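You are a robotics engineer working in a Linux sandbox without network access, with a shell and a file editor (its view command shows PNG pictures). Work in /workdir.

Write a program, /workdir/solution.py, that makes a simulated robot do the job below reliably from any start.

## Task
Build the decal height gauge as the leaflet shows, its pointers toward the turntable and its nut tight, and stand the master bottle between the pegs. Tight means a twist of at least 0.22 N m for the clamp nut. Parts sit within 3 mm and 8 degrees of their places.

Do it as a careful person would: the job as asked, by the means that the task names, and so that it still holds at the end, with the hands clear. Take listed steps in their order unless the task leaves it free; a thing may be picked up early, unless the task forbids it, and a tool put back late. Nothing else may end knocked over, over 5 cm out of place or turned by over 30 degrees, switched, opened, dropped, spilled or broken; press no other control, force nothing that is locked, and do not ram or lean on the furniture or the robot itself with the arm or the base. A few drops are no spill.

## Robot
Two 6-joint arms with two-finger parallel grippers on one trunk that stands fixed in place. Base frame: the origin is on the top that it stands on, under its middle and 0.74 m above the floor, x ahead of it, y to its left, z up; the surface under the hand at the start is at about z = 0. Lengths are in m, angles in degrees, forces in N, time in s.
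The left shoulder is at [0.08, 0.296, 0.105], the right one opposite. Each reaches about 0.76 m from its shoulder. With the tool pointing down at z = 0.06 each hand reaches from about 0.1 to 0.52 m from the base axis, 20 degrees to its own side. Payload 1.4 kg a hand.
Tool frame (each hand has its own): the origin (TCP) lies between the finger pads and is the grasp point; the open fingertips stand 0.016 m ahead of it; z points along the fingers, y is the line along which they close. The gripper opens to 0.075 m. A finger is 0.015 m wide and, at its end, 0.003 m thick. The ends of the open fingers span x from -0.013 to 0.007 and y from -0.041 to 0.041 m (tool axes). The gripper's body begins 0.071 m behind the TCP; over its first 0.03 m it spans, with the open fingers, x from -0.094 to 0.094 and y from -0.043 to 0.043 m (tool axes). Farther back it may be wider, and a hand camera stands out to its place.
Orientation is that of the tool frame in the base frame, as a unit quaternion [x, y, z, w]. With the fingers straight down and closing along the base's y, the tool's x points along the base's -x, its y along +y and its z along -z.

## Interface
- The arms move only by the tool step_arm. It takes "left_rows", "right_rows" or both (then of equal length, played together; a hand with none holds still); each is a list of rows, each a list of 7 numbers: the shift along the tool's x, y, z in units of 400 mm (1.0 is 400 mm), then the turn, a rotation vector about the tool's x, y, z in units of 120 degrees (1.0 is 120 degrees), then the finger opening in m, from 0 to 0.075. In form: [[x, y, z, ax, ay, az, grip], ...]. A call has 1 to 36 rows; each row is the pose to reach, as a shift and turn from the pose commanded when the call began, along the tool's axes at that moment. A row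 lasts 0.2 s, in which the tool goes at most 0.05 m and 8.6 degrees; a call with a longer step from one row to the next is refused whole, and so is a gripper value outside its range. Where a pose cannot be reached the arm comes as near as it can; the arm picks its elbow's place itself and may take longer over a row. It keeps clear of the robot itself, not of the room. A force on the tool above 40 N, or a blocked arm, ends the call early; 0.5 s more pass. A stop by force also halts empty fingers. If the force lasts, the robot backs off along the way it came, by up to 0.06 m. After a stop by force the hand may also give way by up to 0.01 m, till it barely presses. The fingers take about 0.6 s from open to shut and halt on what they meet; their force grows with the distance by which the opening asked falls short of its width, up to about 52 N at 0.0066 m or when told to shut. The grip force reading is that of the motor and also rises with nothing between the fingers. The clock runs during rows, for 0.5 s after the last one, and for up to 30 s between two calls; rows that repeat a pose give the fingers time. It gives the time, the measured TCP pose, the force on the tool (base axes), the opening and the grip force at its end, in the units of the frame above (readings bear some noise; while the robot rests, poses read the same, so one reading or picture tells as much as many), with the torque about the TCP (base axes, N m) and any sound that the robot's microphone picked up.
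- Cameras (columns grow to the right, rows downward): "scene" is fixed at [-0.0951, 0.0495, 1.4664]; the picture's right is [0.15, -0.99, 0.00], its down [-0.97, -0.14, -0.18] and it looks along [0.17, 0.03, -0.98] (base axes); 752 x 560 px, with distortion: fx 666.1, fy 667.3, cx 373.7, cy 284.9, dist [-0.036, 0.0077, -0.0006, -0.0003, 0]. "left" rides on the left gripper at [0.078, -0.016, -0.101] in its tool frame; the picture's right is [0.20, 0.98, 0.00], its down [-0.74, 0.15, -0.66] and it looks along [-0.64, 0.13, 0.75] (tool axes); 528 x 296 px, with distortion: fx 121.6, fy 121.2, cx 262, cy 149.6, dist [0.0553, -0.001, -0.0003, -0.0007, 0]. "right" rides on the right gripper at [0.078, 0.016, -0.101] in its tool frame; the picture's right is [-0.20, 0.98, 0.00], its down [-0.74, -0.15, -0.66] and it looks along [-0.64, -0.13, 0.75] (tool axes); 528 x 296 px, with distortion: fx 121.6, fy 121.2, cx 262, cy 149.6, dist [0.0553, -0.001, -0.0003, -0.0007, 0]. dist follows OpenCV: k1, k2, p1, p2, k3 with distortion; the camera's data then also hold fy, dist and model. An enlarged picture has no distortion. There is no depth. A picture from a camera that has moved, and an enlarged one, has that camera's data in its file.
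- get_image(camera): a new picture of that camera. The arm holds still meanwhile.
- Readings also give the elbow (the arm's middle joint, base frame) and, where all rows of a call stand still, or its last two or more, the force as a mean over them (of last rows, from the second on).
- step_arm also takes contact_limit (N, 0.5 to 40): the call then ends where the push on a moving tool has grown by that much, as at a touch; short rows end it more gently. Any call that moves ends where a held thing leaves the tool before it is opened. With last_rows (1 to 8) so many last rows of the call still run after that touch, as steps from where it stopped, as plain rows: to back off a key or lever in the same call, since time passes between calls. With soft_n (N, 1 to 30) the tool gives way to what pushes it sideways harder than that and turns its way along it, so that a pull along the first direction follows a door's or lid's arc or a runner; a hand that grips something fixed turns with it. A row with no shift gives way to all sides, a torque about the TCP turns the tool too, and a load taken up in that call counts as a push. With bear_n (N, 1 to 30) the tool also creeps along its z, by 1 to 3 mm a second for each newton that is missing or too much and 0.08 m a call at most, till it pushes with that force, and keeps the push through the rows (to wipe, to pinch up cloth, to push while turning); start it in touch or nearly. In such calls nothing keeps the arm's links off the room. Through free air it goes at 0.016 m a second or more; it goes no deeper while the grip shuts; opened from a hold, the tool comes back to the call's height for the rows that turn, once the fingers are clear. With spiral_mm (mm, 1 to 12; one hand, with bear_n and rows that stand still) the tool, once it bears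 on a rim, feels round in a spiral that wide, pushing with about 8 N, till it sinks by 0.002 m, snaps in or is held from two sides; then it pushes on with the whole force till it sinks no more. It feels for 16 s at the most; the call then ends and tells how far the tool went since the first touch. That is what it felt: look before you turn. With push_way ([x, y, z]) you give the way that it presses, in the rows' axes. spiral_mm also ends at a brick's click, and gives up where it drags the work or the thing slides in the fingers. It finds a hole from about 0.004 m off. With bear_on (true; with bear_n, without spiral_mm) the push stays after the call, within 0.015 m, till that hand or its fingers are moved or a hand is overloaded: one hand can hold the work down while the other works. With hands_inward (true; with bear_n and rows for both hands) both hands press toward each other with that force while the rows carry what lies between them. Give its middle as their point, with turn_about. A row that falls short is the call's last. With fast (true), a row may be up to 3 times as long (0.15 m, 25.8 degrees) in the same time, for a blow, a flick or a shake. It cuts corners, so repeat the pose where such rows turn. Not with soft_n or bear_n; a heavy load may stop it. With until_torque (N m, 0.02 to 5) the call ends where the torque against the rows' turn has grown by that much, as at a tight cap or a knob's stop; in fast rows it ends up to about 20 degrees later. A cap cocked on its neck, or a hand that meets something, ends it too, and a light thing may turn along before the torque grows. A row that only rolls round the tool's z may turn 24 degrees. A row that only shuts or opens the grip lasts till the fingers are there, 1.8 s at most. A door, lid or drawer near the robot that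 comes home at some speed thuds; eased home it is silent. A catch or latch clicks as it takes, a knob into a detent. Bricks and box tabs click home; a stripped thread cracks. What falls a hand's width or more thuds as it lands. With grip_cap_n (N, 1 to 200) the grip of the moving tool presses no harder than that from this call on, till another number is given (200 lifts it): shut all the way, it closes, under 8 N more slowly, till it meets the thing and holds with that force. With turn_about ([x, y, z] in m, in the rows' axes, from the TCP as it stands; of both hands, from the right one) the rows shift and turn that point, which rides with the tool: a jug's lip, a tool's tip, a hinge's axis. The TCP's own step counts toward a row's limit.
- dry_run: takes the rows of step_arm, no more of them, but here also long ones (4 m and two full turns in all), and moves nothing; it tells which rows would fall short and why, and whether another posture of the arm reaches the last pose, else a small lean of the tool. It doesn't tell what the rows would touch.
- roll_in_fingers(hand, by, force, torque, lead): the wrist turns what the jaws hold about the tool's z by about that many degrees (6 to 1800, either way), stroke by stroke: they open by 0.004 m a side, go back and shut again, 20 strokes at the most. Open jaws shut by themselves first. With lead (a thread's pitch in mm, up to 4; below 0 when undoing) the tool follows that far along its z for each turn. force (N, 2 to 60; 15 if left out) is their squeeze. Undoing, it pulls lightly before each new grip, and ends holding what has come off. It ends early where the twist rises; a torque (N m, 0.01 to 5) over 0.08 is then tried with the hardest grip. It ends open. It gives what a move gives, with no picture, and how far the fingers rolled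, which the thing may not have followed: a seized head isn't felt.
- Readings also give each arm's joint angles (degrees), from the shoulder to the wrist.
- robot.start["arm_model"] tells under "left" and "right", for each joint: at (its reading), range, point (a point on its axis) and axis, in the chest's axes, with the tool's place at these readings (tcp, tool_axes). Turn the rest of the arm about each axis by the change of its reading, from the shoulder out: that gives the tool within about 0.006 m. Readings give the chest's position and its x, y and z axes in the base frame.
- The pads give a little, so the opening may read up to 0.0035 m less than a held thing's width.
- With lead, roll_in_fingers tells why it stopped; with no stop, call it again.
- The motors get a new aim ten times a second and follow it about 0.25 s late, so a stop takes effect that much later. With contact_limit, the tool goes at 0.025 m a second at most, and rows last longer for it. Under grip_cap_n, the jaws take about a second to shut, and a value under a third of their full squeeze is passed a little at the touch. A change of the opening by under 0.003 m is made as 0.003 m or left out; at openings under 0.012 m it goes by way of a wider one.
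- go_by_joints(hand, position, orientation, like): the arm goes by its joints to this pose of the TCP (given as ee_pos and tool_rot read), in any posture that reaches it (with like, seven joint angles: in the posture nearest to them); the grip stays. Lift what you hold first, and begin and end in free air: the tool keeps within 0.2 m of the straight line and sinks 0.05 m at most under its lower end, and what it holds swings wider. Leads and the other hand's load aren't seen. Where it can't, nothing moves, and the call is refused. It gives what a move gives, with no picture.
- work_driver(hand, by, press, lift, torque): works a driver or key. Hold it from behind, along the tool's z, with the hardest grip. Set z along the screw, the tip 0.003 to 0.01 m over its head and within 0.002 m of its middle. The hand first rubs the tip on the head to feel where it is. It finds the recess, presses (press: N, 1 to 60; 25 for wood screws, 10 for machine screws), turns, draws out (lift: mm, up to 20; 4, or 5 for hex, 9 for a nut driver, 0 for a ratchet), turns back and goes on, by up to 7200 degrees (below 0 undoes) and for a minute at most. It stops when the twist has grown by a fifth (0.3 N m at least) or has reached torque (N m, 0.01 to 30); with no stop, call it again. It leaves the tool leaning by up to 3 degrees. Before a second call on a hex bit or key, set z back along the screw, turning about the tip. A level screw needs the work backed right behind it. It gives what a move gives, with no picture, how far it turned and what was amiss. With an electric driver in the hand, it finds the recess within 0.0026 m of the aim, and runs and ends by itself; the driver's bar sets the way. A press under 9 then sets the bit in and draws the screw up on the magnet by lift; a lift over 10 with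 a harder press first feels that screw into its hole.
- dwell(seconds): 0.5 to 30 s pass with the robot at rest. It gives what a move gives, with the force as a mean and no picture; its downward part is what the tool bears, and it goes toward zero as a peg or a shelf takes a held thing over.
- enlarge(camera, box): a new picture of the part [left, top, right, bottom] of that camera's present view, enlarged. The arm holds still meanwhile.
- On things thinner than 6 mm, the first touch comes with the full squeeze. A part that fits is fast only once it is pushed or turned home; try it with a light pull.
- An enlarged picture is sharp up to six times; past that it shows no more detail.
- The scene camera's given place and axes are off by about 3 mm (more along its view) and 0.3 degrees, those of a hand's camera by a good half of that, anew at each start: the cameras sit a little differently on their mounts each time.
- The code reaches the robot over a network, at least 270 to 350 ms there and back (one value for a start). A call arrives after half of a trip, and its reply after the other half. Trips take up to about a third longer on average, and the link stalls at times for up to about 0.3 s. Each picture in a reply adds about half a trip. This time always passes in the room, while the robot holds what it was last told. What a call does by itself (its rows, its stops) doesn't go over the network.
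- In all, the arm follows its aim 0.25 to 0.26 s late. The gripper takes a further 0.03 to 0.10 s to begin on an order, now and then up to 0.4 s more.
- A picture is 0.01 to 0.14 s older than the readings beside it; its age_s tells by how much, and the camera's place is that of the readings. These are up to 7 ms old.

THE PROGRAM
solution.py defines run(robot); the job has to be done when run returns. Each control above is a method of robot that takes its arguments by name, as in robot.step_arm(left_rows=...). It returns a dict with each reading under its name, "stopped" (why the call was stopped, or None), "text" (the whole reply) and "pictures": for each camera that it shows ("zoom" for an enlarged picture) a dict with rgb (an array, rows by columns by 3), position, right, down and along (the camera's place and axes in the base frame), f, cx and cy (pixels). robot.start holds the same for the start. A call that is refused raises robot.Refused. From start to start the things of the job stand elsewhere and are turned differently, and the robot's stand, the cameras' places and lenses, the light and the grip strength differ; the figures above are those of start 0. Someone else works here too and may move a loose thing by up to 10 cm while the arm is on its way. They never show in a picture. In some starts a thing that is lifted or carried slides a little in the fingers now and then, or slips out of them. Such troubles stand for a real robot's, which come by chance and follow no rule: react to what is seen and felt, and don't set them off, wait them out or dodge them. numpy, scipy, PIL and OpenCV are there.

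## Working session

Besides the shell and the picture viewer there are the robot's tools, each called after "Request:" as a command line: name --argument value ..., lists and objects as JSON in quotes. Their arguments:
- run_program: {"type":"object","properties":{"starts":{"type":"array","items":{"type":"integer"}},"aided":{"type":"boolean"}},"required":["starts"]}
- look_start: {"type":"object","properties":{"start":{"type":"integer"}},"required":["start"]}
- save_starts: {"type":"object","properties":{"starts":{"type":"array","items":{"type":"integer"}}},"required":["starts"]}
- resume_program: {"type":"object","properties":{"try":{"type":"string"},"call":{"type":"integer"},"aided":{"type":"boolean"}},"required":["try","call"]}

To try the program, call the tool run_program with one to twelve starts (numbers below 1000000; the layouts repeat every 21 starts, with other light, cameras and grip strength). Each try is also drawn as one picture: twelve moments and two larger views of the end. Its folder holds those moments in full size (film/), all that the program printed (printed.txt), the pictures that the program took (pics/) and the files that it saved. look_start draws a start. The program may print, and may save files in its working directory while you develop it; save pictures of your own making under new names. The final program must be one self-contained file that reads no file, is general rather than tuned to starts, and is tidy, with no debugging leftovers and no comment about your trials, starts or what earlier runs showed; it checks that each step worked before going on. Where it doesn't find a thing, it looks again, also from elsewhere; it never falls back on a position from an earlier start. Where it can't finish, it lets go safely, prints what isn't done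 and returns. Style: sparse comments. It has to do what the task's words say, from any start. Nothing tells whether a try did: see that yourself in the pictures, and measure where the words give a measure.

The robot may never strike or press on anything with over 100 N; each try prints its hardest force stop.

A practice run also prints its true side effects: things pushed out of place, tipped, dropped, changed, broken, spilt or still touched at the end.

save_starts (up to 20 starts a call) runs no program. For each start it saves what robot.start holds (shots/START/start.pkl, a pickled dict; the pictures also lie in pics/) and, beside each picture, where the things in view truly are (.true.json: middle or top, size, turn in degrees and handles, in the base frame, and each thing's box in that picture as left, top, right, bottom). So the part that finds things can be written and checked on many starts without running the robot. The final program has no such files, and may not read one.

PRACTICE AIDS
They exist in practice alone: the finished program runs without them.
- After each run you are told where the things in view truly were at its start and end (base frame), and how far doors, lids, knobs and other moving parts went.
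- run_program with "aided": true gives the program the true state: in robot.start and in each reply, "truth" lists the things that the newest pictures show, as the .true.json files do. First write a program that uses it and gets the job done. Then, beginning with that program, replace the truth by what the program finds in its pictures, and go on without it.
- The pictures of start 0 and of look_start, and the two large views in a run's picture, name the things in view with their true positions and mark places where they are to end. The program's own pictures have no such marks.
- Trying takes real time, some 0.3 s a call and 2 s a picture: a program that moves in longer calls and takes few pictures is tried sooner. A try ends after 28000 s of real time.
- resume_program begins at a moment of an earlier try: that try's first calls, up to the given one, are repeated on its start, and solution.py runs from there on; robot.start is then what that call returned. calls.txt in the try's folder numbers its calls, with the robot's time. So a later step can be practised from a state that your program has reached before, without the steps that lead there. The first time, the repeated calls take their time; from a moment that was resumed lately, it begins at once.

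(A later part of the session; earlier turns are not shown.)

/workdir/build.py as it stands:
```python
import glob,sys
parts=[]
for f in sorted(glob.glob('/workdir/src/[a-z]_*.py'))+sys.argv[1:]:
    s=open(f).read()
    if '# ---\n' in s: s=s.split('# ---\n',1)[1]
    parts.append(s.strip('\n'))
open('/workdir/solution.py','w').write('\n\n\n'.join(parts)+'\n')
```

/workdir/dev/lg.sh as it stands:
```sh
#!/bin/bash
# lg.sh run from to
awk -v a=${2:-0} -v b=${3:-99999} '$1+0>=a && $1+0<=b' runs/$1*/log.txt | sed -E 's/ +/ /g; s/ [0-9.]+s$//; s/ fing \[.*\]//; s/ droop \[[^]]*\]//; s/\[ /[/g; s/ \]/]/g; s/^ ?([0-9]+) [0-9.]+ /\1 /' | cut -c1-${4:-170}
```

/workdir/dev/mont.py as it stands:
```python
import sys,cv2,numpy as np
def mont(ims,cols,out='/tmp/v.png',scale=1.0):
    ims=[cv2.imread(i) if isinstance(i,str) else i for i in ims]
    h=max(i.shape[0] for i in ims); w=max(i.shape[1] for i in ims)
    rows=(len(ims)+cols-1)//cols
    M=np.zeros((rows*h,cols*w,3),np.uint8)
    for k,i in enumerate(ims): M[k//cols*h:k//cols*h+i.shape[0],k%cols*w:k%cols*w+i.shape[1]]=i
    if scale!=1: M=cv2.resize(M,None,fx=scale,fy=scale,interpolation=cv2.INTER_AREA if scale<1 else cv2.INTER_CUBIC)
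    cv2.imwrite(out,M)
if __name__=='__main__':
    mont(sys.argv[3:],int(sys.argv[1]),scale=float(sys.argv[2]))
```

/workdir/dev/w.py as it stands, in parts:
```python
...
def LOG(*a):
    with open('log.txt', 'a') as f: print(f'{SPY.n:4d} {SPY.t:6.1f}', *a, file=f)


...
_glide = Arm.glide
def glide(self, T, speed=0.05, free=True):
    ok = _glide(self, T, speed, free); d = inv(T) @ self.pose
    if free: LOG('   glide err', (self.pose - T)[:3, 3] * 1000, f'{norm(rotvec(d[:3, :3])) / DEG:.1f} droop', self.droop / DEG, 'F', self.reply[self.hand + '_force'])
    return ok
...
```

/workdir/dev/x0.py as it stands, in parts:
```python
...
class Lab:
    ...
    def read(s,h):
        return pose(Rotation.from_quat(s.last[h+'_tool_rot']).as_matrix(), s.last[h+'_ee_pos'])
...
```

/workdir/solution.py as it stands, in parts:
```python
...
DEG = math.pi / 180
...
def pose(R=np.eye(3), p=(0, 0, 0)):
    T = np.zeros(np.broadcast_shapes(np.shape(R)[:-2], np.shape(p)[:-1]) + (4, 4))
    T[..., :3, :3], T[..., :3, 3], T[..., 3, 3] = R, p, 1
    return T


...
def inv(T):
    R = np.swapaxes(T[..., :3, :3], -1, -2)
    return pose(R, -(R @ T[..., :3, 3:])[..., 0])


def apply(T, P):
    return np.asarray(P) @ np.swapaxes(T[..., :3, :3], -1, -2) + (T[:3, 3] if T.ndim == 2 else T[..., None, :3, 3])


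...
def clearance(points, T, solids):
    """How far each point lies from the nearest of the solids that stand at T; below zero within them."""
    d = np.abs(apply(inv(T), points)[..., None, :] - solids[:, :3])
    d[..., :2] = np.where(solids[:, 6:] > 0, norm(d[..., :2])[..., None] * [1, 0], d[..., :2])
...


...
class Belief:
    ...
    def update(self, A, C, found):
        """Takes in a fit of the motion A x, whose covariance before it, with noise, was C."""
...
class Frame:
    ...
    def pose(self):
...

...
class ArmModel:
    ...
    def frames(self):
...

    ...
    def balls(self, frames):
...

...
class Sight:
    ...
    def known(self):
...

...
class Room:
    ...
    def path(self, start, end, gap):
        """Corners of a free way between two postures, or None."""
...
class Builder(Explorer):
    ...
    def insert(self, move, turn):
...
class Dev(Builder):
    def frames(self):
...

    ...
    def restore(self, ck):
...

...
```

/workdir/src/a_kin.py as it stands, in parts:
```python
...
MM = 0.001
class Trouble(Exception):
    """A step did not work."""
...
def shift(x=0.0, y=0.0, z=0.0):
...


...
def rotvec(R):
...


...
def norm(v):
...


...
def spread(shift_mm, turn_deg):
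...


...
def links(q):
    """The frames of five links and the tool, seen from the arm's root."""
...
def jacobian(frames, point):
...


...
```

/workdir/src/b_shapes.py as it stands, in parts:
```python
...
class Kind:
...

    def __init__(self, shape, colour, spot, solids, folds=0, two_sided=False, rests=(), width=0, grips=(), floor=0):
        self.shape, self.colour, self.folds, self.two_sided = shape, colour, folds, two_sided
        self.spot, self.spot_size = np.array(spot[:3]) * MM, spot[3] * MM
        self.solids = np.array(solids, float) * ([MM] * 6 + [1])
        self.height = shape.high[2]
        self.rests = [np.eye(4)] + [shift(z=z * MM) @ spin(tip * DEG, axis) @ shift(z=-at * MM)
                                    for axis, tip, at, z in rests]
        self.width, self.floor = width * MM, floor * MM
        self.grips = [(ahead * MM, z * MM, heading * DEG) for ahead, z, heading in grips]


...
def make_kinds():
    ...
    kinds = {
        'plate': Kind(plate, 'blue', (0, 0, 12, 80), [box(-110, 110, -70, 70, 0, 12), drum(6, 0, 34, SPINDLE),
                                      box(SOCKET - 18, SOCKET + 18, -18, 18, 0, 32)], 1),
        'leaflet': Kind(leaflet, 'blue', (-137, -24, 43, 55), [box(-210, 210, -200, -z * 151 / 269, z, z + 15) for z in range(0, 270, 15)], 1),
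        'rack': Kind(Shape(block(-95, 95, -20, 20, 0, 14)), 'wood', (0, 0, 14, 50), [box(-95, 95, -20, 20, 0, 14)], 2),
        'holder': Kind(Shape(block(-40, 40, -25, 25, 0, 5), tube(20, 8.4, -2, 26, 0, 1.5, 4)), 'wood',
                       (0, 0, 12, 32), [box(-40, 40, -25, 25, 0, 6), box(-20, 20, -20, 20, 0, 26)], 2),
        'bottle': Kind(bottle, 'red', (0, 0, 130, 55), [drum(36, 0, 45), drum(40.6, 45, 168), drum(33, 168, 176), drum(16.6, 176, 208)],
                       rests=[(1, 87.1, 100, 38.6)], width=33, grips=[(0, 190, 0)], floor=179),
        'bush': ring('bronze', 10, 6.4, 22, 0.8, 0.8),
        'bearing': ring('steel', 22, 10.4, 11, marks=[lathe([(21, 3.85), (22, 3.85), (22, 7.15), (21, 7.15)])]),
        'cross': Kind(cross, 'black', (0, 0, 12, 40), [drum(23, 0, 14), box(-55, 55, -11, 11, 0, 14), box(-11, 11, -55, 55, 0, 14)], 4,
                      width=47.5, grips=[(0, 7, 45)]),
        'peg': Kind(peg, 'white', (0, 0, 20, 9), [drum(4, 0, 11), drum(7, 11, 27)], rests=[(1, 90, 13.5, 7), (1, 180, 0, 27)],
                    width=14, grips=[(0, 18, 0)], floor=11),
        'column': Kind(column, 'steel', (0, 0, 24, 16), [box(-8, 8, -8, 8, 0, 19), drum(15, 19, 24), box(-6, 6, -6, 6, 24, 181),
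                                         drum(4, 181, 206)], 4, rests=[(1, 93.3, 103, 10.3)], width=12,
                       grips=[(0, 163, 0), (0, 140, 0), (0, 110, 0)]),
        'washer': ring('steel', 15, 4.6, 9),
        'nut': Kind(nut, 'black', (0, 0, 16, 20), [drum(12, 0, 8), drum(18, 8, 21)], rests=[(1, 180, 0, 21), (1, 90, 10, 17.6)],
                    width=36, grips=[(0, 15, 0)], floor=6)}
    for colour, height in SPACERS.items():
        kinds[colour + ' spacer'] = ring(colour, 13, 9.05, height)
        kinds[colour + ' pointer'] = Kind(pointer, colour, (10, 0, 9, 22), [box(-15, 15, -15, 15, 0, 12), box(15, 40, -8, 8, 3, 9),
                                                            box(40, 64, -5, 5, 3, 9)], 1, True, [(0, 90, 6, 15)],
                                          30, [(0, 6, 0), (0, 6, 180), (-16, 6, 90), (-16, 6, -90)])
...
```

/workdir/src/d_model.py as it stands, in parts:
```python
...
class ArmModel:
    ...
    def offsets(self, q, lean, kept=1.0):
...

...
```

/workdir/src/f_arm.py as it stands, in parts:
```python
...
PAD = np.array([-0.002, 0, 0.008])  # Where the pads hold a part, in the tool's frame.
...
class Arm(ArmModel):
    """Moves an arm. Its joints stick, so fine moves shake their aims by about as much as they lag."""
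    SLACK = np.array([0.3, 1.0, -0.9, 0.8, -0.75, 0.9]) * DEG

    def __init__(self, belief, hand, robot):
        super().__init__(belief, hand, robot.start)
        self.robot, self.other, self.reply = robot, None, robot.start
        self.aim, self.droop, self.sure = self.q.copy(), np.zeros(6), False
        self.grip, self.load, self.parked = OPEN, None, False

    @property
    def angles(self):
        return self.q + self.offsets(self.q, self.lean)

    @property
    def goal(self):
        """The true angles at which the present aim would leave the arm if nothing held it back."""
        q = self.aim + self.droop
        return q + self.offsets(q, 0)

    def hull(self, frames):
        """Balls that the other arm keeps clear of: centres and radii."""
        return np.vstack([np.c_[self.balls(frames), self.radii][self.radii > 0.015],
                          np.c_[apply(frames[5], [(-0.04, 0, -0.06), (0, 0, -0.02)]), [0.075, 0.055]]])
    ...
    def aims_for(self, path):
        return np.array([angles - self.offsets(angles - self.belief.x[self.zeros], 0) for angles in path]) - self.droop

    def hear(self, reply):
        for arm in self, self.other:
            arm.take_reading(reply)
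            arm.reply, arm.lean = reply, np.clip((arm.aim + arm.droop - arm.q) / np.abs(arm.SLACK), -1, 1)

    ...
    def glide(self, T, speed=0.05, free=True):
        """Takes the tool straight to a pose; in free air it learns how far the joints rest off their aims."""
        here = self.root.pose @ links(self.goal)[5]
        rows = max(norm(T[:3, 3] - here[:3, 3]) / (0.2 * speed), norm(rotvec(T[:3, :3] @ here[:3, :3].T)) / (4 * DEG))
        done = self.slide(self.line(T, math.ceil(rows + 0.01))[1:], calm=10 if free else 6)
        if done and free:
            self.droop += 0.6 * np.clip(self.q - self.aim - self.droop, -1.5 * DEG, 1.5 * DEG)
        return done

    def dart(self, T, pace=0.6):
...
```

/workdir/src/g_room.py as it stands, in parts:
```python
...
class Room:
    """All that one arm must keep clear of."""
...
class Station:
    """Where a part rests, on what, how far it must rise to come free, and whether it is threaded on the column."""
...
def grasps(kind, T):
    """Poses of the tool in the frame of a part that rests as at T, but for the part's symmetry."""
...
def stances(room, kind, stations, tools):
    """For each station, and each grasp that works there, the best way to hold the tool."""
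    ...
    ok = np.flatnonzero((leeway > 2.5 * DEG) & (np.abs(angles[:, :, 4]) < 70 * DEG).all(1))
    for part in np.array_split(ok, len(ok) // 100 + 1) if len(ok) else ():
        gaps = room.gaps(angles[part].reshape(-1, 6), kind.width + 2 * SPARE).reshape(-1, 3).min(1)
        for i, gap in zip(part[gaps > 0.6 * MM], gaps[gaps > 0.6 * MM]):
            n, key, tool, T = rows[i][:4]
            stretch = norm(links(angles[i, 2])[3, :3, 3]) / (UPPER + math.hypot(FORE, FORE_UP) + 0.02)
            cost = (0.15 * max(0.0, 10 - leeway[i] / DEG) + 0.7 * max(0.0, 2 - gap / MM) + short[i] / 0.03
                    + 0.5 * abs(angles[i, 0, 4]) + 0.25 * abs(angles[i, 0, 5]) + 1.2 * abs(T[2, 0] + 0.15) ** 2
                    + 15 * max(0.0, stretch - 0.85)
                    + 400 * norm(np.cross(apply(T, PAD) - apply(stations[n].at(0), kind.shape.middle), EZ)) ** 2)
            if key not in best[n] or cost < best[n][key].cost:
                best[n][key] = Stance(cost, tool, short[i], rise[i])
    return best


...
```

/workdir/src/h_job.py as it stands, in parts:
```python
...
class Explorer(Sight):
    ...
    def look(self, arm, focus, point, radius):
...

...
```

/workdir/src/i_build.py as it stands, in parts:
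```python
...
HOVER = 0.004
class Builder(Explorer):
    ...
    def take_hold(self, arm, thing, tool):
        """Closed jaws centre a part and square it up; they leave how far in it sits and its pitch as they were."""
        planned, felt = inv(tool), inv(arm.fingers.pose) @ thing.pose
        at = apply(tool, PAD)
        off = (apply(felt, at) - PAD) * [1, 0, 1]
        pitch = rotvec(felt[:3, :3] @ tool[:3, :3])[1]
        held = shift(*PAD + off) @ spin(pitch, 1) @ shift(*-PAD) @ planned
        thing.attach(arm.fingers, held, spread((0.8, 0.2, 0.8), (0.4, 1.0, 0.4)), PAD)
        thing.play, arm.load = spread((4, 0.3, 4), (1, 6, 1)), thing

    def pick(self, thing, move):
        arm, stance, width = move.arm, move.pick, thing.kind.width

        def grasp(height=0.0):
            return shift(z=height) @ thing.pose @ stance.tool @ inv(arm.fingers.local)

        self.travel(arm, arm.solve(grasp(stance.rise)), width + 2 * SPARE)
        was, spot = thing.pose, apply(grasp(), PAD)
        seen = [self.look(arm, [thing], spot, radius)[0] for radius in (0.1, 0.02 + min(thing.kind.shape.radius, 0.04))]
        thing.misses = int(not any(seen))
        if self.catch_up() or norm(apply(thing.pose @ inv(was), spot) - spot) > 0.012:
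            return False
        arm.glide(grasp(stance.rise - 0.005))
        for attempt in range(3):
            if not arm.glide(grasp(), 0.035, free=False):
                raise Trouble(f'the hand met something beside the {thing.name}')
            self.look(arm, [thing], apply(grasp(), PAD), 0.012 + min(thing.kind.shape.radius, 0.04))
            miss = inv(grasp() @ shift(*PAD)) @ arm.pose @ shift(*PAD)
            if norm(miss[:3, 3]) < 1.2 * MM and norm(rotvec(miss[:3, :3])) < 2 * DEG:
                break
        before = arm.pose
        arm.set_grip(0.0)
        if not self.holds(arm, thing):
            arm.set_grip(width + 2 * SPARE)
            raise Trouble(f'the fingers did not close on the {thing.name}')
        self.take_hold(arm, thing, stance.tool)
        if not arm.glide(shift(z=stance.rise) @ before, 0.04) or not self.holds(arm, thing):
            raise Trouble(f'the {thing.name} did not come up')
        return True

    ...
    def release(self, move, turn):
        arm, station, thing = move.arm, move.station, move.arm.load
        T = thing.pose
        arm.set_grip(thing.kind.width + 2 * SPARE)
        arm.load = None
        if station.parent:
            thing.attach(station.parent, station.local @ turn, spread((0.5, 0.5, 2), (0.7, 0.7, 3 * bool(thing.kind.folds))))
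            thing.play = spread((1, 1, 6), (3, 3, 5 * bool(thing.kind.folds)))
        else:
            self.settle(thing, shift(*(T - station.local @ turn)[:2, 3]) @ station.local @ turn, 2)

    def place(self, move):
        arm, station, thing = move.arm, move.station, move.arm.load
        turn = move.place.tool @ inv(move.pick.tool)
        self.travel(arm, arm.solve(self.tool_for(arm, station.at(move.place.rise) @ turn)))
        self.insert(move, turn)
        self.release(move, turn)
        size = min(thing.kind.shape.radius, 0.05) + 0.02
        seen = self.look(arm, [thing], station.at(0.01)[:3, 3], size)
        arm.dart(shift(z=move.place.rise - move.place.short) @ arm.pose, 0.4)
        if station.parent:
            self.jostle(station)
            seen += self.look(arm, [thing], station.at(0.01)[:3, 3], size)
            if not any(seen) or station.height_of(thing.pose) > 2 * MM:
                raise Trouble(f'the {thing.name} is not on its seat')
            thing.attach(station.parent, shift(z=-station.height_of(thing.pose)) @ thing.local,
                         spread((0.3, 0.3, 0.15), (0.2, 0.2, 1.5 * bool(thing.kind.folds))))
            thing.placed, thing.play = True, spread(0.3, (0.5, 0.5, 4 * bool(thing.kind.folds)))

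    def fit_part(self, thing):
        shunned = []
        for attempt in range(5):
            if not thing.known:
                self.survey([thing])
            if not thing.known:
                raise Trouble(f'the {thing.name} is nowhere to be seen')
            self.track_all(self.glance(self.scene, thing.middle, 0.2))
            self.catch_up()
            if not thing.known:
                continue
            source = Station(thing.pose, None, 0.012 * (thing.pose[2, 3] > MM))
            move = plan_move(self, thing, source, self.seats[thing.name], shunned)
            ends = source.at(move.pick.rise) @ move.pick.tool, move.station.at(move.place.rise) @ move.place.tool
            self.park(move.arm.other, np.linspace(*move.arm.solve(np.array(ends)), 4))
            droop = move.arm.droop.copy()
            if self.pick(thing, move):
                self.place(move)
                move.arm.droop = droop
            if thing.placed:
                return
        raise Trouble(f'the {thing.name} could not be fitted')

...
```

View /workdir/runs/017_start13/film.png

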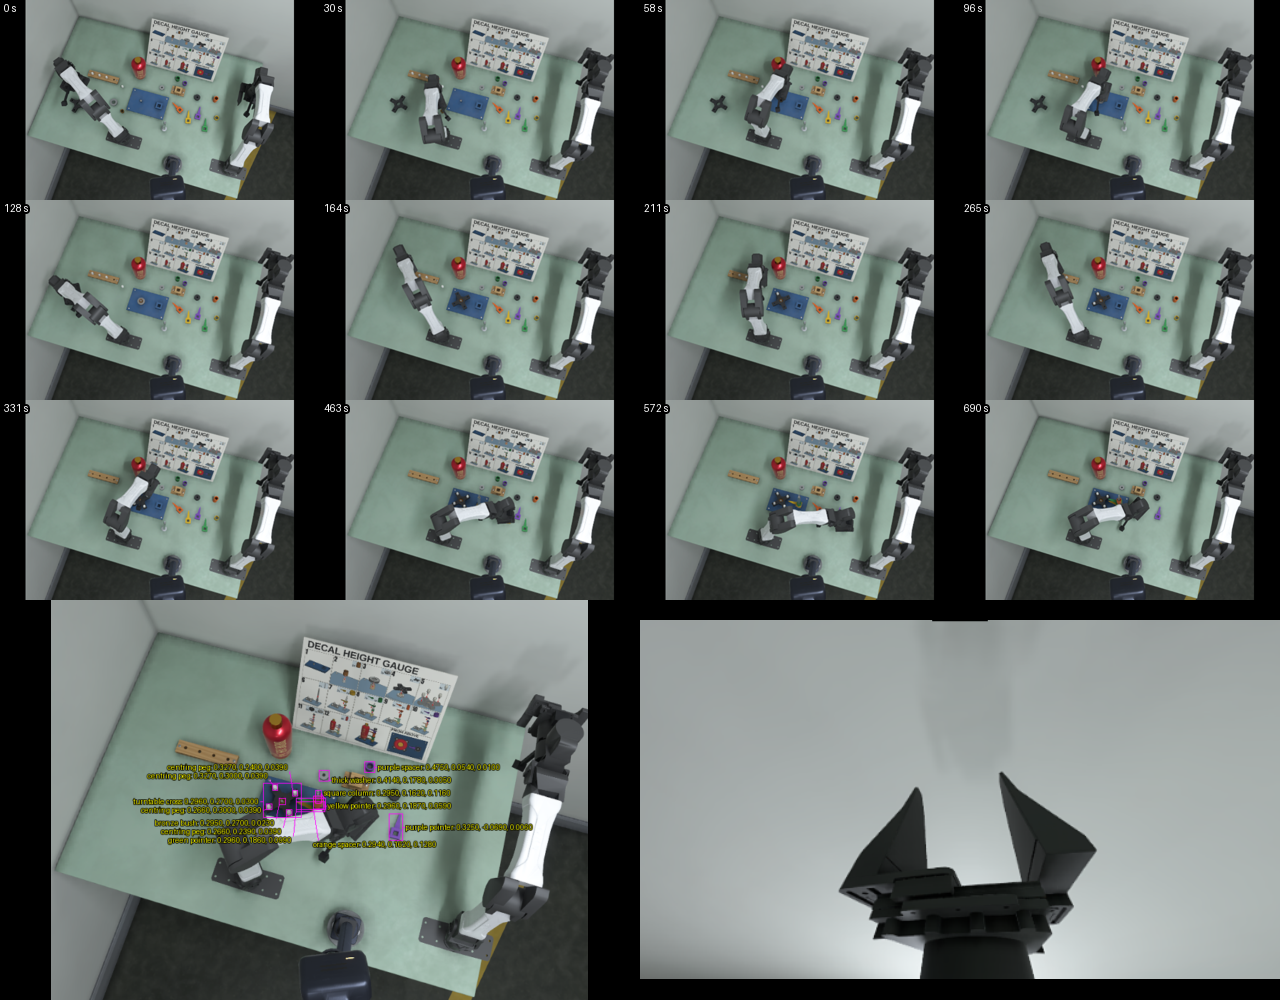

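```bash
cd /workdir; cat > dev/ck.py <<'E'
import sys, os, glob, pickle, importlib.util
import numpy as np
spec = importlib.util.spec_from_file_location('sol', '/workdir/solution.py'); S = importlib.util.module_from_spec(spec); spec.loader.exec_module(S)
globals().update({k: v for k, v in vars(S).items() if not k.startswith('__')})
class Fake:
    class Refused(Exception): pass
def load(pat):
    ck = pickle.load(open(sorted(glob.glob('/workdir/runs/' + pat))[-1], 'rb'))
    for p in ck['start']['pictures'].values(): p['rgb'] = np.zeros(p['rgb'], np.uint8)
    r = Fake(); r.start = ck['start']; W = S.Dev(r); W.restore(ck); return W
def nearest(W, arm, n=6):
    b = arm.balls(arm.frames); out = []
    for t in W.known():
        if t is arm.load: continue
        g = clearance(b, t.pose, t.kind.solids) - arm.radii
        for i in np.argsort(g)[:3]: out.append((round(g[i] * 1000, 1), t.name, int(arm.ball_links[i]), (arm.ball_places[i] * 1000).round().tolist(), arm.radii[i]))
    return sorted(out)[:n]
E
cat > /tmp/a.py <<'E'
import sys; sys.path.insert(0,'/workdir/dev')
from ck import *
W=load('017_start13/ck_*end*'); a=W.arms[0]
print(a.q/DEG, a.pose[:3,3]*1000)
for r in nearest(W,a,8): print(r)
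col=W.things['column']; top=apply(col.pose,(0,0,0.206))
for k in range(6): print(k, apply(inv(a.frames[k]),top)*1000)
E
python /tmp/a.py; dev/lg.sh 017_start13 247 258; dev/lg.sh 017_start13 357 363; ls runs/017_start13/film; python dev/mont.py 2 1.2 runs/017_start13/ov/0250.jpg runs/017_start13/ov/0253.jpg runs/017_start13/ov/0255.jpg runs/017_start13/ov/0257.jpg
```

```text
[-49.3  -1.4  44.3  13.    7.2 -20. ] [286.4  56.1  18.3]
(np.float64(32.9), 'yellow pointer', 5, [-1.0, 34.0, -71.0], np.float64(0.014))
(np.float64(33.1), 'green pointer', 5, [-1.0, 34.0, -71.0], np.float64(0.014))
(np.float64(34.8), 'green spacer', 5, [-1.0, 34.0, -71.0], np.float64(0.014))
(np.float64(37.7), 'green pointer', 5, [-18.0, 34.0, -71.0], np.float64(0.014))
(np.float64(39.1), 'green spacer', 5, [-18.0, 34.0, -71.0], np.float64(0.014))
(np.float64(40.9), 'yellow spacer', 5, [-1.0, 34.0, -71.0], np.float64(0.014))
(np.float64(41.1), 'column', 5, [-1.0, 34.0, -71.0], np.float64(0.014))
(np.float64(41.9), 'orange spacer', 5, [-1.0, 34.0, -71.0], np.float64(0.014))
0 [247.9  92.2 116.4]
1 [230.1  92.2 111.9]
2 [271.3  92.2  49.8]
3 [28.1 92.2 -3. ]
4 [-28.8  98.9  -3. ]
5 [ -69.    95.7 -195.1]
247 see scene z2.8 plate 0.81/0.5
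247 pick left grip 3 tilt 35 cost 4.3 short 70 
248 travel left [-51.3 0.8 35.5 19.8 -17.7 17.5]
249 see left z1.8 yellow pointer 0.86/1.0 e=[-3.3 0.9 -0.3]y0.5t0
250 see left z2.9 yellow pointer 0.91/1.0 e=[-3.3 0.8 -0.3]y0.5t0
251 glide err [-0.9 1.4 -2.6] 0.4 F [-0.5, 1.6, -0.3]
253 see left z3.3 yellow pointer 0.82/0.9 e=[-1.1 -1.1 1.4]y0.6t0; purple pointer 0.33/0.6; nut 0.16/0.8
255 see left z3.2 yellow pointer 0.74/0.9 e=[-3.1 1. 1.]y1.9t0
257 see left z3.2 yellow pointer 0.76/0.9 e=[-3.2 1. 1.]y1.9t0
258 held gap 28.9 off [-1.7 -0. -0.6] [0. -0.1 -0.]
357 see scene z2.9 plate 0.79/0.5
357 pick left grip 3 tilt 35 cost 1.9 short 0 
358 travel left [-49.4 -4.3 40.6 18.7 7. -20.1]
359 see left z1.8 plate 0.64/0.1; orange pointer 0.87/1.0 e=[-4.2 1.8 0.2]y0.1t0
360 see left z2.9 plate 0.54/0.1; orange pointer 0.91/1.0 e=[-4.1 1.8 0.1]y0.1t0
361 glide err [-1.7 0.1 -2.5] 0.6 F [0.3, 0.0, -0.3]
362 !! step_arm stopped in row 6 (left hand): the force on the tool passed its limit at 40 N (the readings are from after the stop); the commanded pose is now the measure
362 Traceback (most recent call last):
00_0s.png
01_30s.png
02_58s.png
03_96s.png
04_128s.png
05_164s.png
06_211s.png
07_265s.png
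08_331s.png
09_463s.png
10_572s.png
11_690s.png
```

View /tmp/v.png

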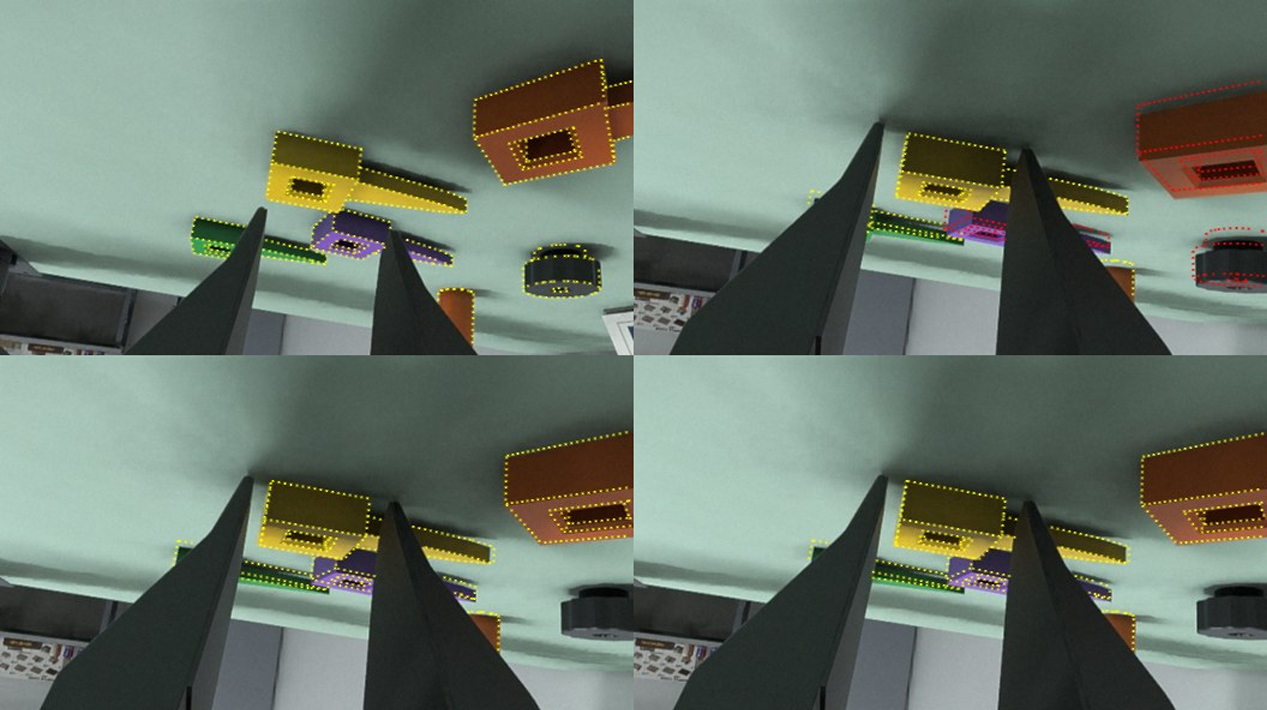

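```bash
cd /workdir; cat runs/016_start13/log.txt runs/017_start13/log.txt | grep -E 'travel|glide err|held|==' | sed -E 's/ +/ /g; s/\[ /[/g; s/ \]/]/g; s/ [0-9.]+s$//; s/F \[.*//' | cut -d' ' -f2,4- | awk '{printf "%s\n",$0}' | sed -n '6,75p'
```

```text
34 glide err [-0.1 0.1 -0.2] 0.2 droop [0.1 0.2 0.1 -0. 0. -0.1] 
35 travel left [-3.4 0.8 23. 63.6 -3.2 -8.]
37 glide err [0.1 -0.3 0.3] 0.2 droop [0.1 0.1 0.1 -0.1 -0. -0.] 
44 == bearing
46 travel left [36.3 -7.3 39.4 47. -3.4 1.7]
49 glide err [-0.8 -1.7 -1.5] 0.5 droop [-0.1 0.2 0.1 0. -0.1 0.] 
56 held gap 42.2 off [0.9 -0. -0.5] [0. 0. 0.]
57 glide err [-1.3 -1.1 -1.5] 0.5 droop [-0. 0.3 0.2 0.1 -0.1 -0.] 
58 travel left [-4.5 -8.1 32.2 54.6 -2.9 -8.5]
60 glide err [0.3 0.7 -0.1] 0.2 droop [0. 0.3 0.2 0. -0. 0.] 
67 == cross
69 travel left [70.2 16.9 12.2 51.5 -7.8 32.]
72 glide err [-0.4 -1.3 -2.7] 0.5 droop [-0. 0.2 0.1 -0. 0. 0.1] 
77 held gap 48.8 off [-0.5 -0. 0.8] [0. -0. -0.]
78 glide err [-0.4 -1.4 -1.8] 0.4 droop [0. 0.3 0.3 -0. -0. 0.1] 
79 travel left [-4.3 -8.8 32.1 55.1 -3.1 -8.6]
81 glide err [0.2 -0.1 0.2] 0.1 droop [-0. 0.3 0.3 -0. -0. 0.] 
88 == peg 1
90 travel left [45.5 29.9 -8. 48.7 -2.5 -4.5]
93 glide err [0. -1.3 -3.2] 0.6 droop [-0. 0.3 -0. 0.1 -0.1 0.] 
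98 held gap 12.6 off [-0.4 0. 0.9] [0. 0.1 -0.]
99 glide err [-1.1 0.4 -0.8] 0.2 droop [0. 0.2 0.2 -0. -0. 0.] 
100 travel left [2.4 -12.2 32.8 47.9 -3.2 -3.]
102 glide err [-1.2 0.7 -0.9] 0.2 droop [0.1 0.2 0.3 -0. 0. 0.] 
104 glide err [0.4 0.2 0.1] 0.1 droop [0.1 0.3 0.3 0. 0. 0.] 
111 == peg 2
113 travel left [22.2 8.1 20.8 48.6 -3.6 1.1]
116 glide err [-1.5 0.2 -1.8] 0.4 droop [0.1 0.1 0.2 -0.1 0.1 -0.1] 
123 held gap 12.6 off [-1.6 -0. -0.9] [0. -0.3 -0.]
124 glide err [-0.9 -0.7 -0.4] 0.3 droop [0.1 0.1 0.2 0. -0.1 -0.] 
125 travel left [2.7 -15.9 35.1 58.1 -2.8 -2.5]
127 glide err [0.7 -0.8 0.4] 0.4 droop [-0. 0.2 0.1 0. -0.1 0.1] 
129 glide err [-0.6 -0.3 -0.7] 0.2 droop [-0.1 0.1 0.2 0. -0.1 0.1] 
111 == peg 2
113 travel left [22.2 8.1 20.6 48.8 -3.5 1.1]
116 glide err [-1.1 0.4 -1.4] 0.4 droop [0. 0.1 0.1 0. 0.1 0.] 
123 held gap 12.6 off [-1.8 -0. -1.3] [0. -0.2 -0.]
124 glide err [-1. -0.8 -0.8] 0.2 droop [0. 0.1 0.2 -0.1 0.1 -0.] 
125 travel left [3.1 -16. 35.4 58. -3.2 -2.3]
127 glide err [-0.4 -0.6 -1.] 0.2 droop [-0. 0.2 0.3 -0.1 0. -0.1] 
129 glide err [0.9 -0.4 1.] 0.4 droop [-0. 0. 0.3 -0.1 -0.1 0.] 
131 glide err [0.6 0.3 0.5] 0.1 droop [-0. 0.1 0.2 -0.1 -0. 0.1] 
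138 == peg 3
140 travel left [41.1 30.4 -12.1 60.5 -2.8 -7.3]
143 glide err [-0.5 -0.2 -2.1] 0.2 droop [-0. 0.1 0.2 -0.2 0. 0.] 
150 held gap 12.6 off [-2. -0. -0.9] [-0. -0.3 0.]
151 glide err [-1.1 -0.1 -3.] 0.4 droop [0. 0.2 0.3 -0.2 0. -0.] 
152 travel left [-13.9 -13.6 33.9 59.6 -3.6 -2.8]
154 glide err [-1.2 0.1 0.3] 0.2 droop [0. 0.1 0.4 -0.1 0.1 -0.] 
156 glide err [0.2 -0.1 0.4] 0.1 droop [0. 0.1 0.3 -0. 0. 0.1] 
163 == peg 4
165 travel left [35.5 24.1 -4.1 57.9 -3.5 0.7]
168 glide err [-1. -1.8 -2.9] 0.5 droop [-0.1 0.1 0.2 -0.1 -0. -0.1] 
173 held gap 12.6 off [-0.6 -0. 0.1] [-0. -0.1 0.]
174 glide err [-1.6 -0.2 -3.8] 0.6 droop [-0. 0.4 0.4 -0.1 -0. 0.] 
175 travel left [-10.6 -0.6 22.2 57.6 -4.4 0.]
177 glide err [0.4 0.7 1.3] 0.3 droop [0.1 0.2 0.4 -0.1 -0. 0.] 
179 glide err [0.1 0. 0.7] 0.1 droop [0.1 0.2 0.3 -0.1 -0. 0.] 
186 == column
188 travel left [-51. -24.9 10.5 72.1 -19.1 19.9]
191 glide err [-0.3 0.2 -4.1] 0.8 droop [-0. 0.2 0.3 -0. 0.1 -0.1] 
198 held gap 11.8 off [1.3 -0. 0.8] [-0. 0.2 0.]
199 glide err [-1.6 3.1 -6.5] 1.9 droop [-0. 0.4 0.7 0.6 0.2 0.] 
200 travel left [-37.6 -15.6 2. 72.8 15.5 -35.6]
203 glide err [-3.5 -1.2 -2.7] 1.3 droop [-0.1 0.4 0.8 1. -0.3 0.1] 
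206 glide err [-1.1 -1.5 -0.8] 0.4 droop [-0.2 0.5 0.8 1.1 -0.4 0.] 
209 glide err [-0. -0.1 0.3] 0.2 droop [-0.2 0.5 0.8 1. -0.5 -0.] 
212 glide err [-0.3 0. -0.8] 0.2 droop [-0.2 0.5 0.9 1.1 -0.5 -0.] 
220 == yellow spacer
222 travel left [-60.3 35.9 -12.3 30. -2. -6.3]
```

```bash
cd /workdir; python - <<'E'
p='src/f_arm.py'; s=open(p).read()
s=s.replace("""    SLACK = np.array([0.3, 1.0, -0.9, 0.8, -0.75, 0.9]) * DEG
""","""    SLACK = np.array([0.3, 1.0, -0.9, 0.8, -0.75, 0.9]) * DEG
    STIFFNESS = np.array([80, 80, 65, 10, 10, 10])
""")
s=s.replace("self.aim, self.droop, self.sure = self.q.copy(), np.zeros(6), False","self.aim, self.droop, self.sure = self.q.copy(), np.array([0, 0.2, 0.25, 0, 0, 0]) * DEG, False")
s=s.replace("""    @property
    def goal(self):
        \"\"\"The true angles at which the present aim would leave the arm if nothing held it back.\"\"\"
        q = self.aim + self.droop
        return q + self.offsets(q, 0)
""","""    def give(self, q):
        \"\"\"How far the joints yield to each newton that the fingers carry.\"\"\"
        frames = links(q)
        return -jacobian(frames, apply(frames[5], PAD))[2] / self.STIFFNESS

    @property
    def resting(self):
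        \"\"\"The readings at which the present aim would leave the arm if nothing held it back.\"\"\"
        return self.aim + self.droop + self.payload * self.give(self.q)

    @property
    def goal(self):
        return self.resting + self.offsets(self.resting, 0)
""")
s=s.replace("""        return np.array([angles - self.offsets(angles - self.belief.x[self.zeros], 0) for angles in path]) - self.droop
""","""        return path - self.droop - [self.offsets(q, 0) + self.payload * self.give(q) for q in path - self.belief.x[self.zeros]]
""")
s=s.replace("np.clip((arm.aim + arm.droop - arm.q) / np.abs(arm.SLACK), -1, 1)","np.clip((arm.resting - arm.q) / np.abs(arm.SLACK), -1, 1)")
s=s.replace("""            self.droop += 0.6 * np.clip(self.q - self.aim - self.droop, -1.5 * DEG, 1.5 * DEG)
        return done
""","""            if self.load:
                give, doubt = self.give(self.q), 0.05 + 0.3 * self.load.kind.weight
                self.payload += give @ (self.q - self.resting) / (give @ give + (0.2 * DEG / doubt) ** 2)
            self.droop += 0.4 * np.clip(self.q - self.resting, -DEG, DEG)
        return done
""")
s=s.replace("    def glide(self, T, speed=0.05, free=True):","    def glide(self, T, speed=0.035, free=True):")
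open(p,'w').write(s)

p='src/b_shapes.py'; s=open(p).read()
s=s.replace("rests=(), width=0, grips=(), floor=0):","rests=(), width=0, grips=(), floor=0,\n                 weight=0.2):")
s=s.replace("self.width, self.floor = width * MM, floor * MM","self.width, self.floor, self.weight = width * MM, floor * MM, weight")
s=s.replace("grips=[(0, 163, 0), (0, 140, 0), (0, 110, 0)])","grips=[(0, 163, 0), (0, 140, 0), (0, 110, 0)], weight=1.1)")
s=s.replace("grips=[(0, 190, 0)], floor=179)","grips=[(0, 190, 0)], floor=179, weight=2.5)")
open(p,'w').write(s)

p='src/g_room.py'; s=open(p).read()
s=s.replace("+ 15 * max(0.0, stretch - 0.85)","+ 15 * max(0.0, stretch - 0.85) + 1.5 * (kind.grips[key[0]][0] != 0)")
open(p,'w').write(s)

p='src/i_build.py'; s=open(p).read()
a=s.index("        arm.glide(grasp(stance.rise - 0.005))"); b=s.index("        before = arm.pose")
s=s[:a]+"""        ahead = thing.kind.grips[move.key[0]][0]
        back = grasp()[:3, 2] * [1, 1, 0]
        arm.glide(shift(*back / (norm(back) + 1e-9) * 0.3 * ahead) @ grasp(HOVER))
        self.look(arm, [thing], apply(grasp(), PAD), 0.012 + min(thing.kind.shape.radius, 0.04))
        for attempt in range(3):
            if not arm.glide(grasp(), 0.012, free=attempt == 1):
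                raise Trouble(f'the hand met something beside the {thing.name}')
            miss = inv(grasp() @ shift(*PAD)) @ arm.pose @ shift(*PAD)
            if norm(miss[:3, 3]) < 1.4 * MM and norm(rotvec(miss[:3, :3])) < 2 * DEG:
                break
"""+s[b:]
s=s.replace("thing.play, arm.load = spread((4, 0.3, 4), (1, 6, 1)), thing","thing.play, arm.load, arm.payload = spread((4, 0.3, 4), (1, 6, 1)), thing, thing.kind.weight")
s=s.replace("        arm.load = None\n        if station.parent:","        arm.load, arm.payload = None, 0.0\n        if station.parent:")
s=s.replace("""            droop = move.arm.droop.copy()
""","").replace("""                move.arm.droop = droop
""","")
s=s.replace("spread((0.5, 0.5, 2), (0.7, 0.7, 3 * bool(thing.kind.folds)))","spread((0.5, 0.5, 2), (0.7, 0.7, 1.2 * bool(thing.kind.folds)))")
s=s.replace("(0.2, 0.2, 1.5 * bool(thing.kind.folds))","(0.2, 0.2, 0.8 * bool(thing.kind.folds))")
open(p,'w').write(s)

p='dev/w.py'; s=open(p).read()
s=s.replace("def glide(self, T, speed=0.05, free=True):","def glide(self, T, speed=0.035, free=True):")
s=s.replace("""    if free: LOG('   glide err', (self.pose - T)[:3, 3] * 1000, f'{norm(rotvec(d[:3, :3])) / DEG:.1f} droop', self.droop / DEG, 'F', self.reply[self.hand + '_force'])""",
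"""    if free or not self.load: LOG('   glide err', (self.pose - T)[:3, 3] * 1000, f'{norm(rotvec(d[:3, :3])) / DEG:.1f} pay {self.payload:.1f} droop', self.droop / DEG, 'F', self.reply[self.hand + '_force'])""")
open(p,'w').write(s)
E
python build.py dev/w.py; ls runs/017_start13/ck*; sed -n '354,358p' runs/017_start13/calls.txt; echo '017_start13/ck_0356*' > resume.txt
```

```text
runs/017_start13/ck_0111_peg_2.pkl
runs/017_start13/ck_0138_peg_3.pkl
runs/017_start13/ck_0163_peg_4.pkl
runs/017_start13/ck_0186_column.pkl
runs/017_start13/ck_0220_yellow_spacer.pkl
runs/017_start13/ck_0246_yellow_pointer.pkl
runs/017_start13/ck_0272_green_spacer.pkl
runs/017_start13/ck_0299_green_pointer.pkl
runs/017_start13/ck_0325_orange_spacer.pkl
runs/017_start13/ck_0356_orange_pointer.pkl
runs/017_start13/ck_0362_end.pkl
354 675.1 s enlarge
355 679.2 s step_arm
356 679.5 s enlarge
357 680.1 s enlarge
358 683.8 s step_arm
```

Request:
resume_program --try "017_start13" --call 356 --aided true

```text
start 13: the program ran to its end; ended at 863 s after 82 calls; force stops 1, the hardest at 40 N; side effects: none; picture: runs/018_start13/film.png
truly, at the start (base frame, m): bronze bush middle [0.209, 0.357, 0.011], turned -165.0 degrees; thrust bearing middle [0.248, 0.425, 0.006], turned -18.0 degrees; turntable cross middle [0.181, 0.619, 0.007], turned 122.0 degrees; centring peg middle [0.38, 0.603, 0.017], turned -90.0 degrees; centring peg middle [0.38, 0.558, 0.017], turned -90.0 degrees; centring peg middle [0.38, 0.513, 0.017], turned -90.0 degrees; centring peg middle [0.352, 0.404, 0.014], turned -121.0 degrees; square column middle [0.176, 0.098, 0.103], turned -170.0 degrees; yellow spacer middle [0.322, -0.174, 0.008], turned 46.0 degrees; yellow pointer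 middle [0.285, -0.016, 0.006], turned -170.0 degrees; green spacer middle [0.49, 0.102, 0.014], turned -57.0 degrees; green pointer middle [0.267, -0.121, 0.006], turned -172.0 degrees; orange spacer middle [0.425, -0.143, 0.023], turned 39.0 degrees; orange pointer middle [0.323, 0.062, 0.006], turned -121.0 degrees; purple spacer middle [0.475, 0.054, 0.01], turned -85.0 degrees; purple pointer middle [0.325, -0.069, 0.006], turned -180.0 degrees
truly, at the end (base frame, m): bronze bush middle [0.295, 0.27, 0.023], turned 150.0 degrees; thrust bearing middle [0.295, 0.27, 0.018], turned -47.0 degrees; turntable cross middle [0.296, 0.27, 0.03], turned 90.0 degrees; centring peg middle [0.326, 0.3, 0.039], turned -135.0 degrees; centring peg middle [0.266, 0.24, 0.039], turned -151.0 degrees; centring peg middle [0.326, 0.24, 0.039], turned -135.0 degrees; centring peg middle [0.266, 0.301, 0.039], turned -136.0 degrees; square column middle [0.295, 0.162, 0.116], turned -90.0 degrees; yellow spacer middle [0.294, 0.162, 0.045], turned 78.0 degrees; yellow pointer middle [0.295, 0.186, 0.059], turned -90.0 degrees; green spacer middle [0.295, 0.162, 0.079], turned -55.0 degrees; green pointer middle [0.295, 0.186, 0.099], turned -90.0 degrees; orange spacer middle [0.296, 0.162, 0.128], turned 69.0 degrees; orange pointer middle [0.295, 0.186, 0.157], turned -90.0 degrees; purple spacer middle [0.295, 0.162, 0.173], turned -87.0 degrees; purple pointer middle [0.296, 0.187, 0.189], turned -91.0 degrees
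Trouble('no way to move the washer')
```

```bash
cd /workdir; dev/lg.sh 018_start13 356 500 150 | grep -v ' see .*z[1-2]\.' | cut -c1-150 | head -90
```

```text
356 == orange pointer
358 travel left [1.9 0.6 -26.6 67.4 -2.7 -3.]
358 pick right grip 0 tilt 47 cost 3.5 short 0 
359 travel right [52.7 8.5 36.8 -1. 3.9 -3.6]
362 glide err [-1.5 -1.2 -2.6] 0.4 pay 0.0 F [-1.0, -0.4, -0.5]
363 see right z3.2 plate 0.72/0.7; orange pointer 0.82/1.0 e=[-4.3 1.8 0.2]y-0.2t0
364 glide err [-1. -1.4 -2.2] 0.5 pay 0.0 F [0.0, -0.9, -1.1]
365 glide err [-0.6 -0.6 -1.] 0.2 pay 0.0 F [0.3, 0.0, -0.6]
366 held gap 28.9 off [-1.1 0. -0.2] [0. -0.2 0.]
367 glide err [0. 0.7 -0.1] 0.2 pay 0.1 F [-1.4, -1.3, -0.8]
368 travel right [56.8 31.6 -50.4 63.6 23.9 -22.2]
370 glide err [-0.3 1.5 2.] 0.3 pay 0.2 F [0.7, 0.9, 1.2]
372 glide err [-1.4 0.2 -0.6] 0.2 pay 0.1 F [-2.7, -3.3, -5.1]
373 see right z3.0 column 0.55/0.2 e=[-4.7 1.8 0.1]y0.6t0; orange pointer 0.79/0.9 e=[-3.8 2.1 0.4]y-0.1t0
374 glide err [-1.5 0.1 1.3] 0.2 pay 0.1 F [1.3, 1.7, 1.9]
375 see right z3.0 column 0.64/0.2 e=[-4.7 1.8 0.1]y0.6t0; orange pointer 0.82/0.9 e=[-4.5 1.8 1.1]y-0.4t0
376 glide err [0.5 0.6 -2.5] 0.3 pay 0.2 F [-0.1, 0.0, -1.3]
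378 sink to 62.0: from [0.9 0.3 69.6] [0.1 0.2 0.1] got [-1.4 0.2 56.5] [0.7 0.8 -0.2] True F [-1.1, -1.3, -1.2]
379 sink to 35.0: from [-1.4 0.2 56.5] [0.7 0.8 -0.2] got [-0.6 -0.9 31.1] [0.3 0.4 -0.] True F [-2.0, -2.6, -2.7]
380 sink to -1.5: from [-0.6 -0.9 31.1] [0.3 0.4 -0.] got [-0.2 -0.5 0.2] [-0. -0.2 0.1] True F [-0.7, -1.4, -0.7]
384 == purple spacer
385 see scene z3.0 plate 0.66/0.4
386 travel right [-2.1 -16.9 15.3 73.2 1.4 -1.2]
386 pick left grip 0 tilt 28 cost 0.4 short 0 
387 travel left [-29.1 28. -4.1 36.3 -2.5 -4.1]
389 see left z5.0 purple spacer 0.82/0.9 e=[-4.2 0.9 0.3]t0
390 glide err [-2.4 5.7 -5.3] 1.3 pay 0.0 F [-0.5, 0.8, -0.7]
391 see left z6.0 purple spacer 0.88/0.8 e=[-3.9 1. 0.]t0
392 glide err [-1.6 2.9 -0.7] 0.4 pay 0.0 F [-1.0, 0.1, 0.2]
393 glide err [-2.1 2.8 -1.8] 0.5 pay 0.0 F [-0.9, -0.3, -1.2]
394 glide err [-0.9 1.5 -2.1] 0.4 pay 0.0 F [-1.0, 1.5, -0.5]
395 held gap 24.8 off [-2.3 0. -1.1] [-0. -0.3 0.]
396 glide err [-0.8 2.3 -6.9] 1.0 pay 0.3 F [1.1, -0.9, -0.5]
397 travel left [-28.6 -9.6 -8. 77.2 -3.7 -2.7]
399 glide err [0.9 -1.4 2.9] 0.2 pay 0.3 F [1.2, -0.2, 0.5]
400 see left z5.6 column 0.79/0.2 e=[-4.9 2. 0.1]y-1.8t0; purple spacer 0.85/0.9 e=[-4.5 1.7 0.2]t0
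405 sink to 50.0: from [0.1 -0.7 62.1] [0.2 -0.1 -0.1] got [0.8 -0.7 51.5] [-0.1 -0.2 0.1] True F [-1.0, 0.6, -1.9]
406 sink to 23.0: from [0.8 -0.7 51.5] [-0.1 -0.2 0.1] got [0.9 -0.8 24.7] [-0.1 -0.1 0.] True F [-0.1, -0.3, -1.2]
407 sink to -1.5: from [0.9 -0.8 24.7] [-0.1 -0.1 0.] got [1.3 -0.6 1.4] [-0.1 -0.2 0.1] True F [0.1, 0.1, 0.8]
409 see left z4.6 purple spacer 0.84/0.8 e=[-4.3 2.3 -0.2]t0
411 see left z5.0 purple spacer 0.85/0.8 e=[-4.7 2.5 -0.2]t0
411 == purple pointer
413 travel left [3.5 20.3 -41.2 48.5 -3.3 -2.6]
413 pick right grip 0 tilt 47 cost 4.0 short 0 
414 travel right [58.6 -3.5 42.6 21.5 -35.7 48.4]
417 glide err [-0.9 -1.6 -0.6] 0.4 pay 0.0 F [-0.4, -0.5, -1.0]
418 see right z3.2 purple pointer 0.82/1.0 e=[-5.2 1. -0.1]y0.0t0
419 glide err [-1.2 -1.8 -0.5] 0.1 pay 0.0 F [-0.9, -1.9, 0.3]
420 glide err [0.1 -0.3 0.8] 0.3 pay 0.0 F [-0.4, -0.9, 0.4]
421 held gap 28.9 off [0.8 0. 0.4] [0. 0.3 0.]
422 glide err [-0.1 0.6 -0.5] 0.0 pay 0.2 F [0.0, 0.8, 0.0]
423 travel right [56.7 30.7 -49.3 62.4 23.9 -21.8]
425 glide err [1.6 -0.6 -6.9] 0.9 pay 0.2 F [-0.3, -0.7, -0.6]
427 glide err [1. -0.1 4.9] 0.8 pay 0.2 F [1.6, 2.2, 2.6]
429 glide err [-0.9 -0.6 3.5] 0.5 pay 0.1 F [-2.5, -3.7, -3.2]
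431 sink to 30.0: from [-0.7 -0.3 43.5] [-0.4 -0.4 -0.] got [-0.6 -0.4 25.1] [0.5 0.6 -0.2] True F [2.9, 4.0, 3.0]
432 sink to 3.0: from [-0.6 -0.4 25.1] [0.5 0.6 -0.2] got [0.1 -0.4 1.2] [0.2 0.3 -0.] True F [-0.3, 0.5, 0.4]
433 sink to -1.5: from [0.1 -0.4 1.2] [0.2 0.3 -0.] got [0.6 -0.6 -0.] [0.1 -0.2 -0.] True F [-0.7, 0.7, -0.3]
437 == washer
438 see scene z3.0 plate 0.72/0.6
438 Traceback (most recent call last):
```

```bash
cd /workdir; cat > /tmp/a.py <<'E'
import sys; sys.path.insert(0,'/workdir/dev')
from ck import *
W=load('018_start13/ck_*end*'); t=W.things['washer']
for n,x in W.things.items():
    if not x.placed: print(n,x.known,x.misses,(x.pose[:3,3]*1000).round(), round(x.pose[2,2],2))
src=Station(t.pose,None,0)
tools=grasps(t.kind,t.pose)
print(list(tools))
for arm in W.arms:
    room=Room(W,arm,alone=True)
    pk=stances(room,t.kind,[src],tools)[0]
    print(arm.hand,{int(round(k[1]/DEG)):round(v.cost,1) for k,v in pk.items()})
    room.things=[e for e in room.things if e[0] is not t]
    pl=stances(room,t.kind,[W.seats['washer']],tools)[0]
    print('  place',{int(round(k[1]/DEG)):round(v.cost,1) for k,v in pl.items()})
E
python /tmp/a.py; grep -E 'glide err' runs/018_start13/log.txt | sed -E 's/ +/ /g; s/F \[.*//' | sed -n '10,26p'
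```

```text
plate True 0 [290. 232.  -0.] 1.0
leaflet True 0 [527. 106.   1.] 1.0
rack True 0 [376. 538.  -0.] 1.0
holder True 0 [416.  81.   0.] 1.0
washer True 0 [409. 180.   0.] 1.0
nut True 0 [405. -37.  -1.] 1.0
bottle True 0 [455. 330.  -1.] 1.0
[(0, np.float64(-0.5585053606381855)), (0, np.float64(-0.4188790204786391)), (0, np.float64(-0.20943951023931956)), (0, np.float64(0.0)), (0, np.float64(0.17453292519943295)), (0, np.float64(1.361356816555577)), (0, np.float64(1.5707963267948966)), (0, np.float64(-0.7504915783575618))]
left {-24: np.float64(0.8), -12: np.float64(0.4), 0: np.float64(0.1), 10: np.float64(0.2)}
  place {78: np.float64(0.9), 90: np.float64(0.9), -43: np.float64(2.0)}
right {}
  place {78: np.float64(0.9), 90: np.float64(1.0)}
 392 758.3 glide err [-1.6 2.9 -0.7] 0.4 pay 0.0 droop [0.1 0.1 0.2 0.2 0.1 0.1] 
 393 761.6 glide err [-2.1 2.8 -1.8] 0.5 pay 0.0 droop [0.2 0. 0.4 0.2 0.1 0.1] 
 394 764.0 glide err [-0.9 1.5 -2.1] 0.4 pay 0.0 droop [0.2 0. 0.4 0.2 0.1 0.1] 
 396 769.3 glide err [-0.8 2.3 -6.9] 1.0 pay 0.3 droop [0.2 0.3 0.5 0.3 0.1 0.2] 
 399 777.6 glide err [ 0.9 -1.4 2.9] 0.2 pay 0.3 droop [0.1 0.5 0.1 0.5 0.2 0.1] 
 417 818.0 glide err [-0.9 -1.6 -0.6] 0.4 pay 0.0 droop [ 0.2 0.1 0.1 0. -0.1 0.1] 
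 419 821.3 glide err [-1.2 -1.8 -0.5] 0.1 pay 0.0 droop [ 0.2 0.1 0.1 0. -0.1 0.1] 
 420 824.6 glide err [ 0.1 -0.3 0.8] 0.3 pay 0.0 droop [ 0.2 0.1 0.1 0.1 -0.2 0.1] 
 422 830.1 glide err [-0.1 0.6 -0.5] 0.0 pay 0.2 droop [ 0.2 0.1 0.1 0. -0.2 0.2] 
 425 840.4 glide err [ 1.6 -0.6 -6.9] 0.9 pay 0.2 droop [ 0.2 0.3 0.3 -0. -0.1 0.2] 
 427 844.2 glide err [ 1. -0.1 4.9] 0.8 pay 0.2 droop [ 0.2 0.2 0.2 -0.1 -0.1 0.1] 
 429 848.1 glide err [-0.9 -0.6 3.5] 0.5 pay 0.1 droop [ 0.2 0. 0.2 -0.1 -0.1 0. ] 
```

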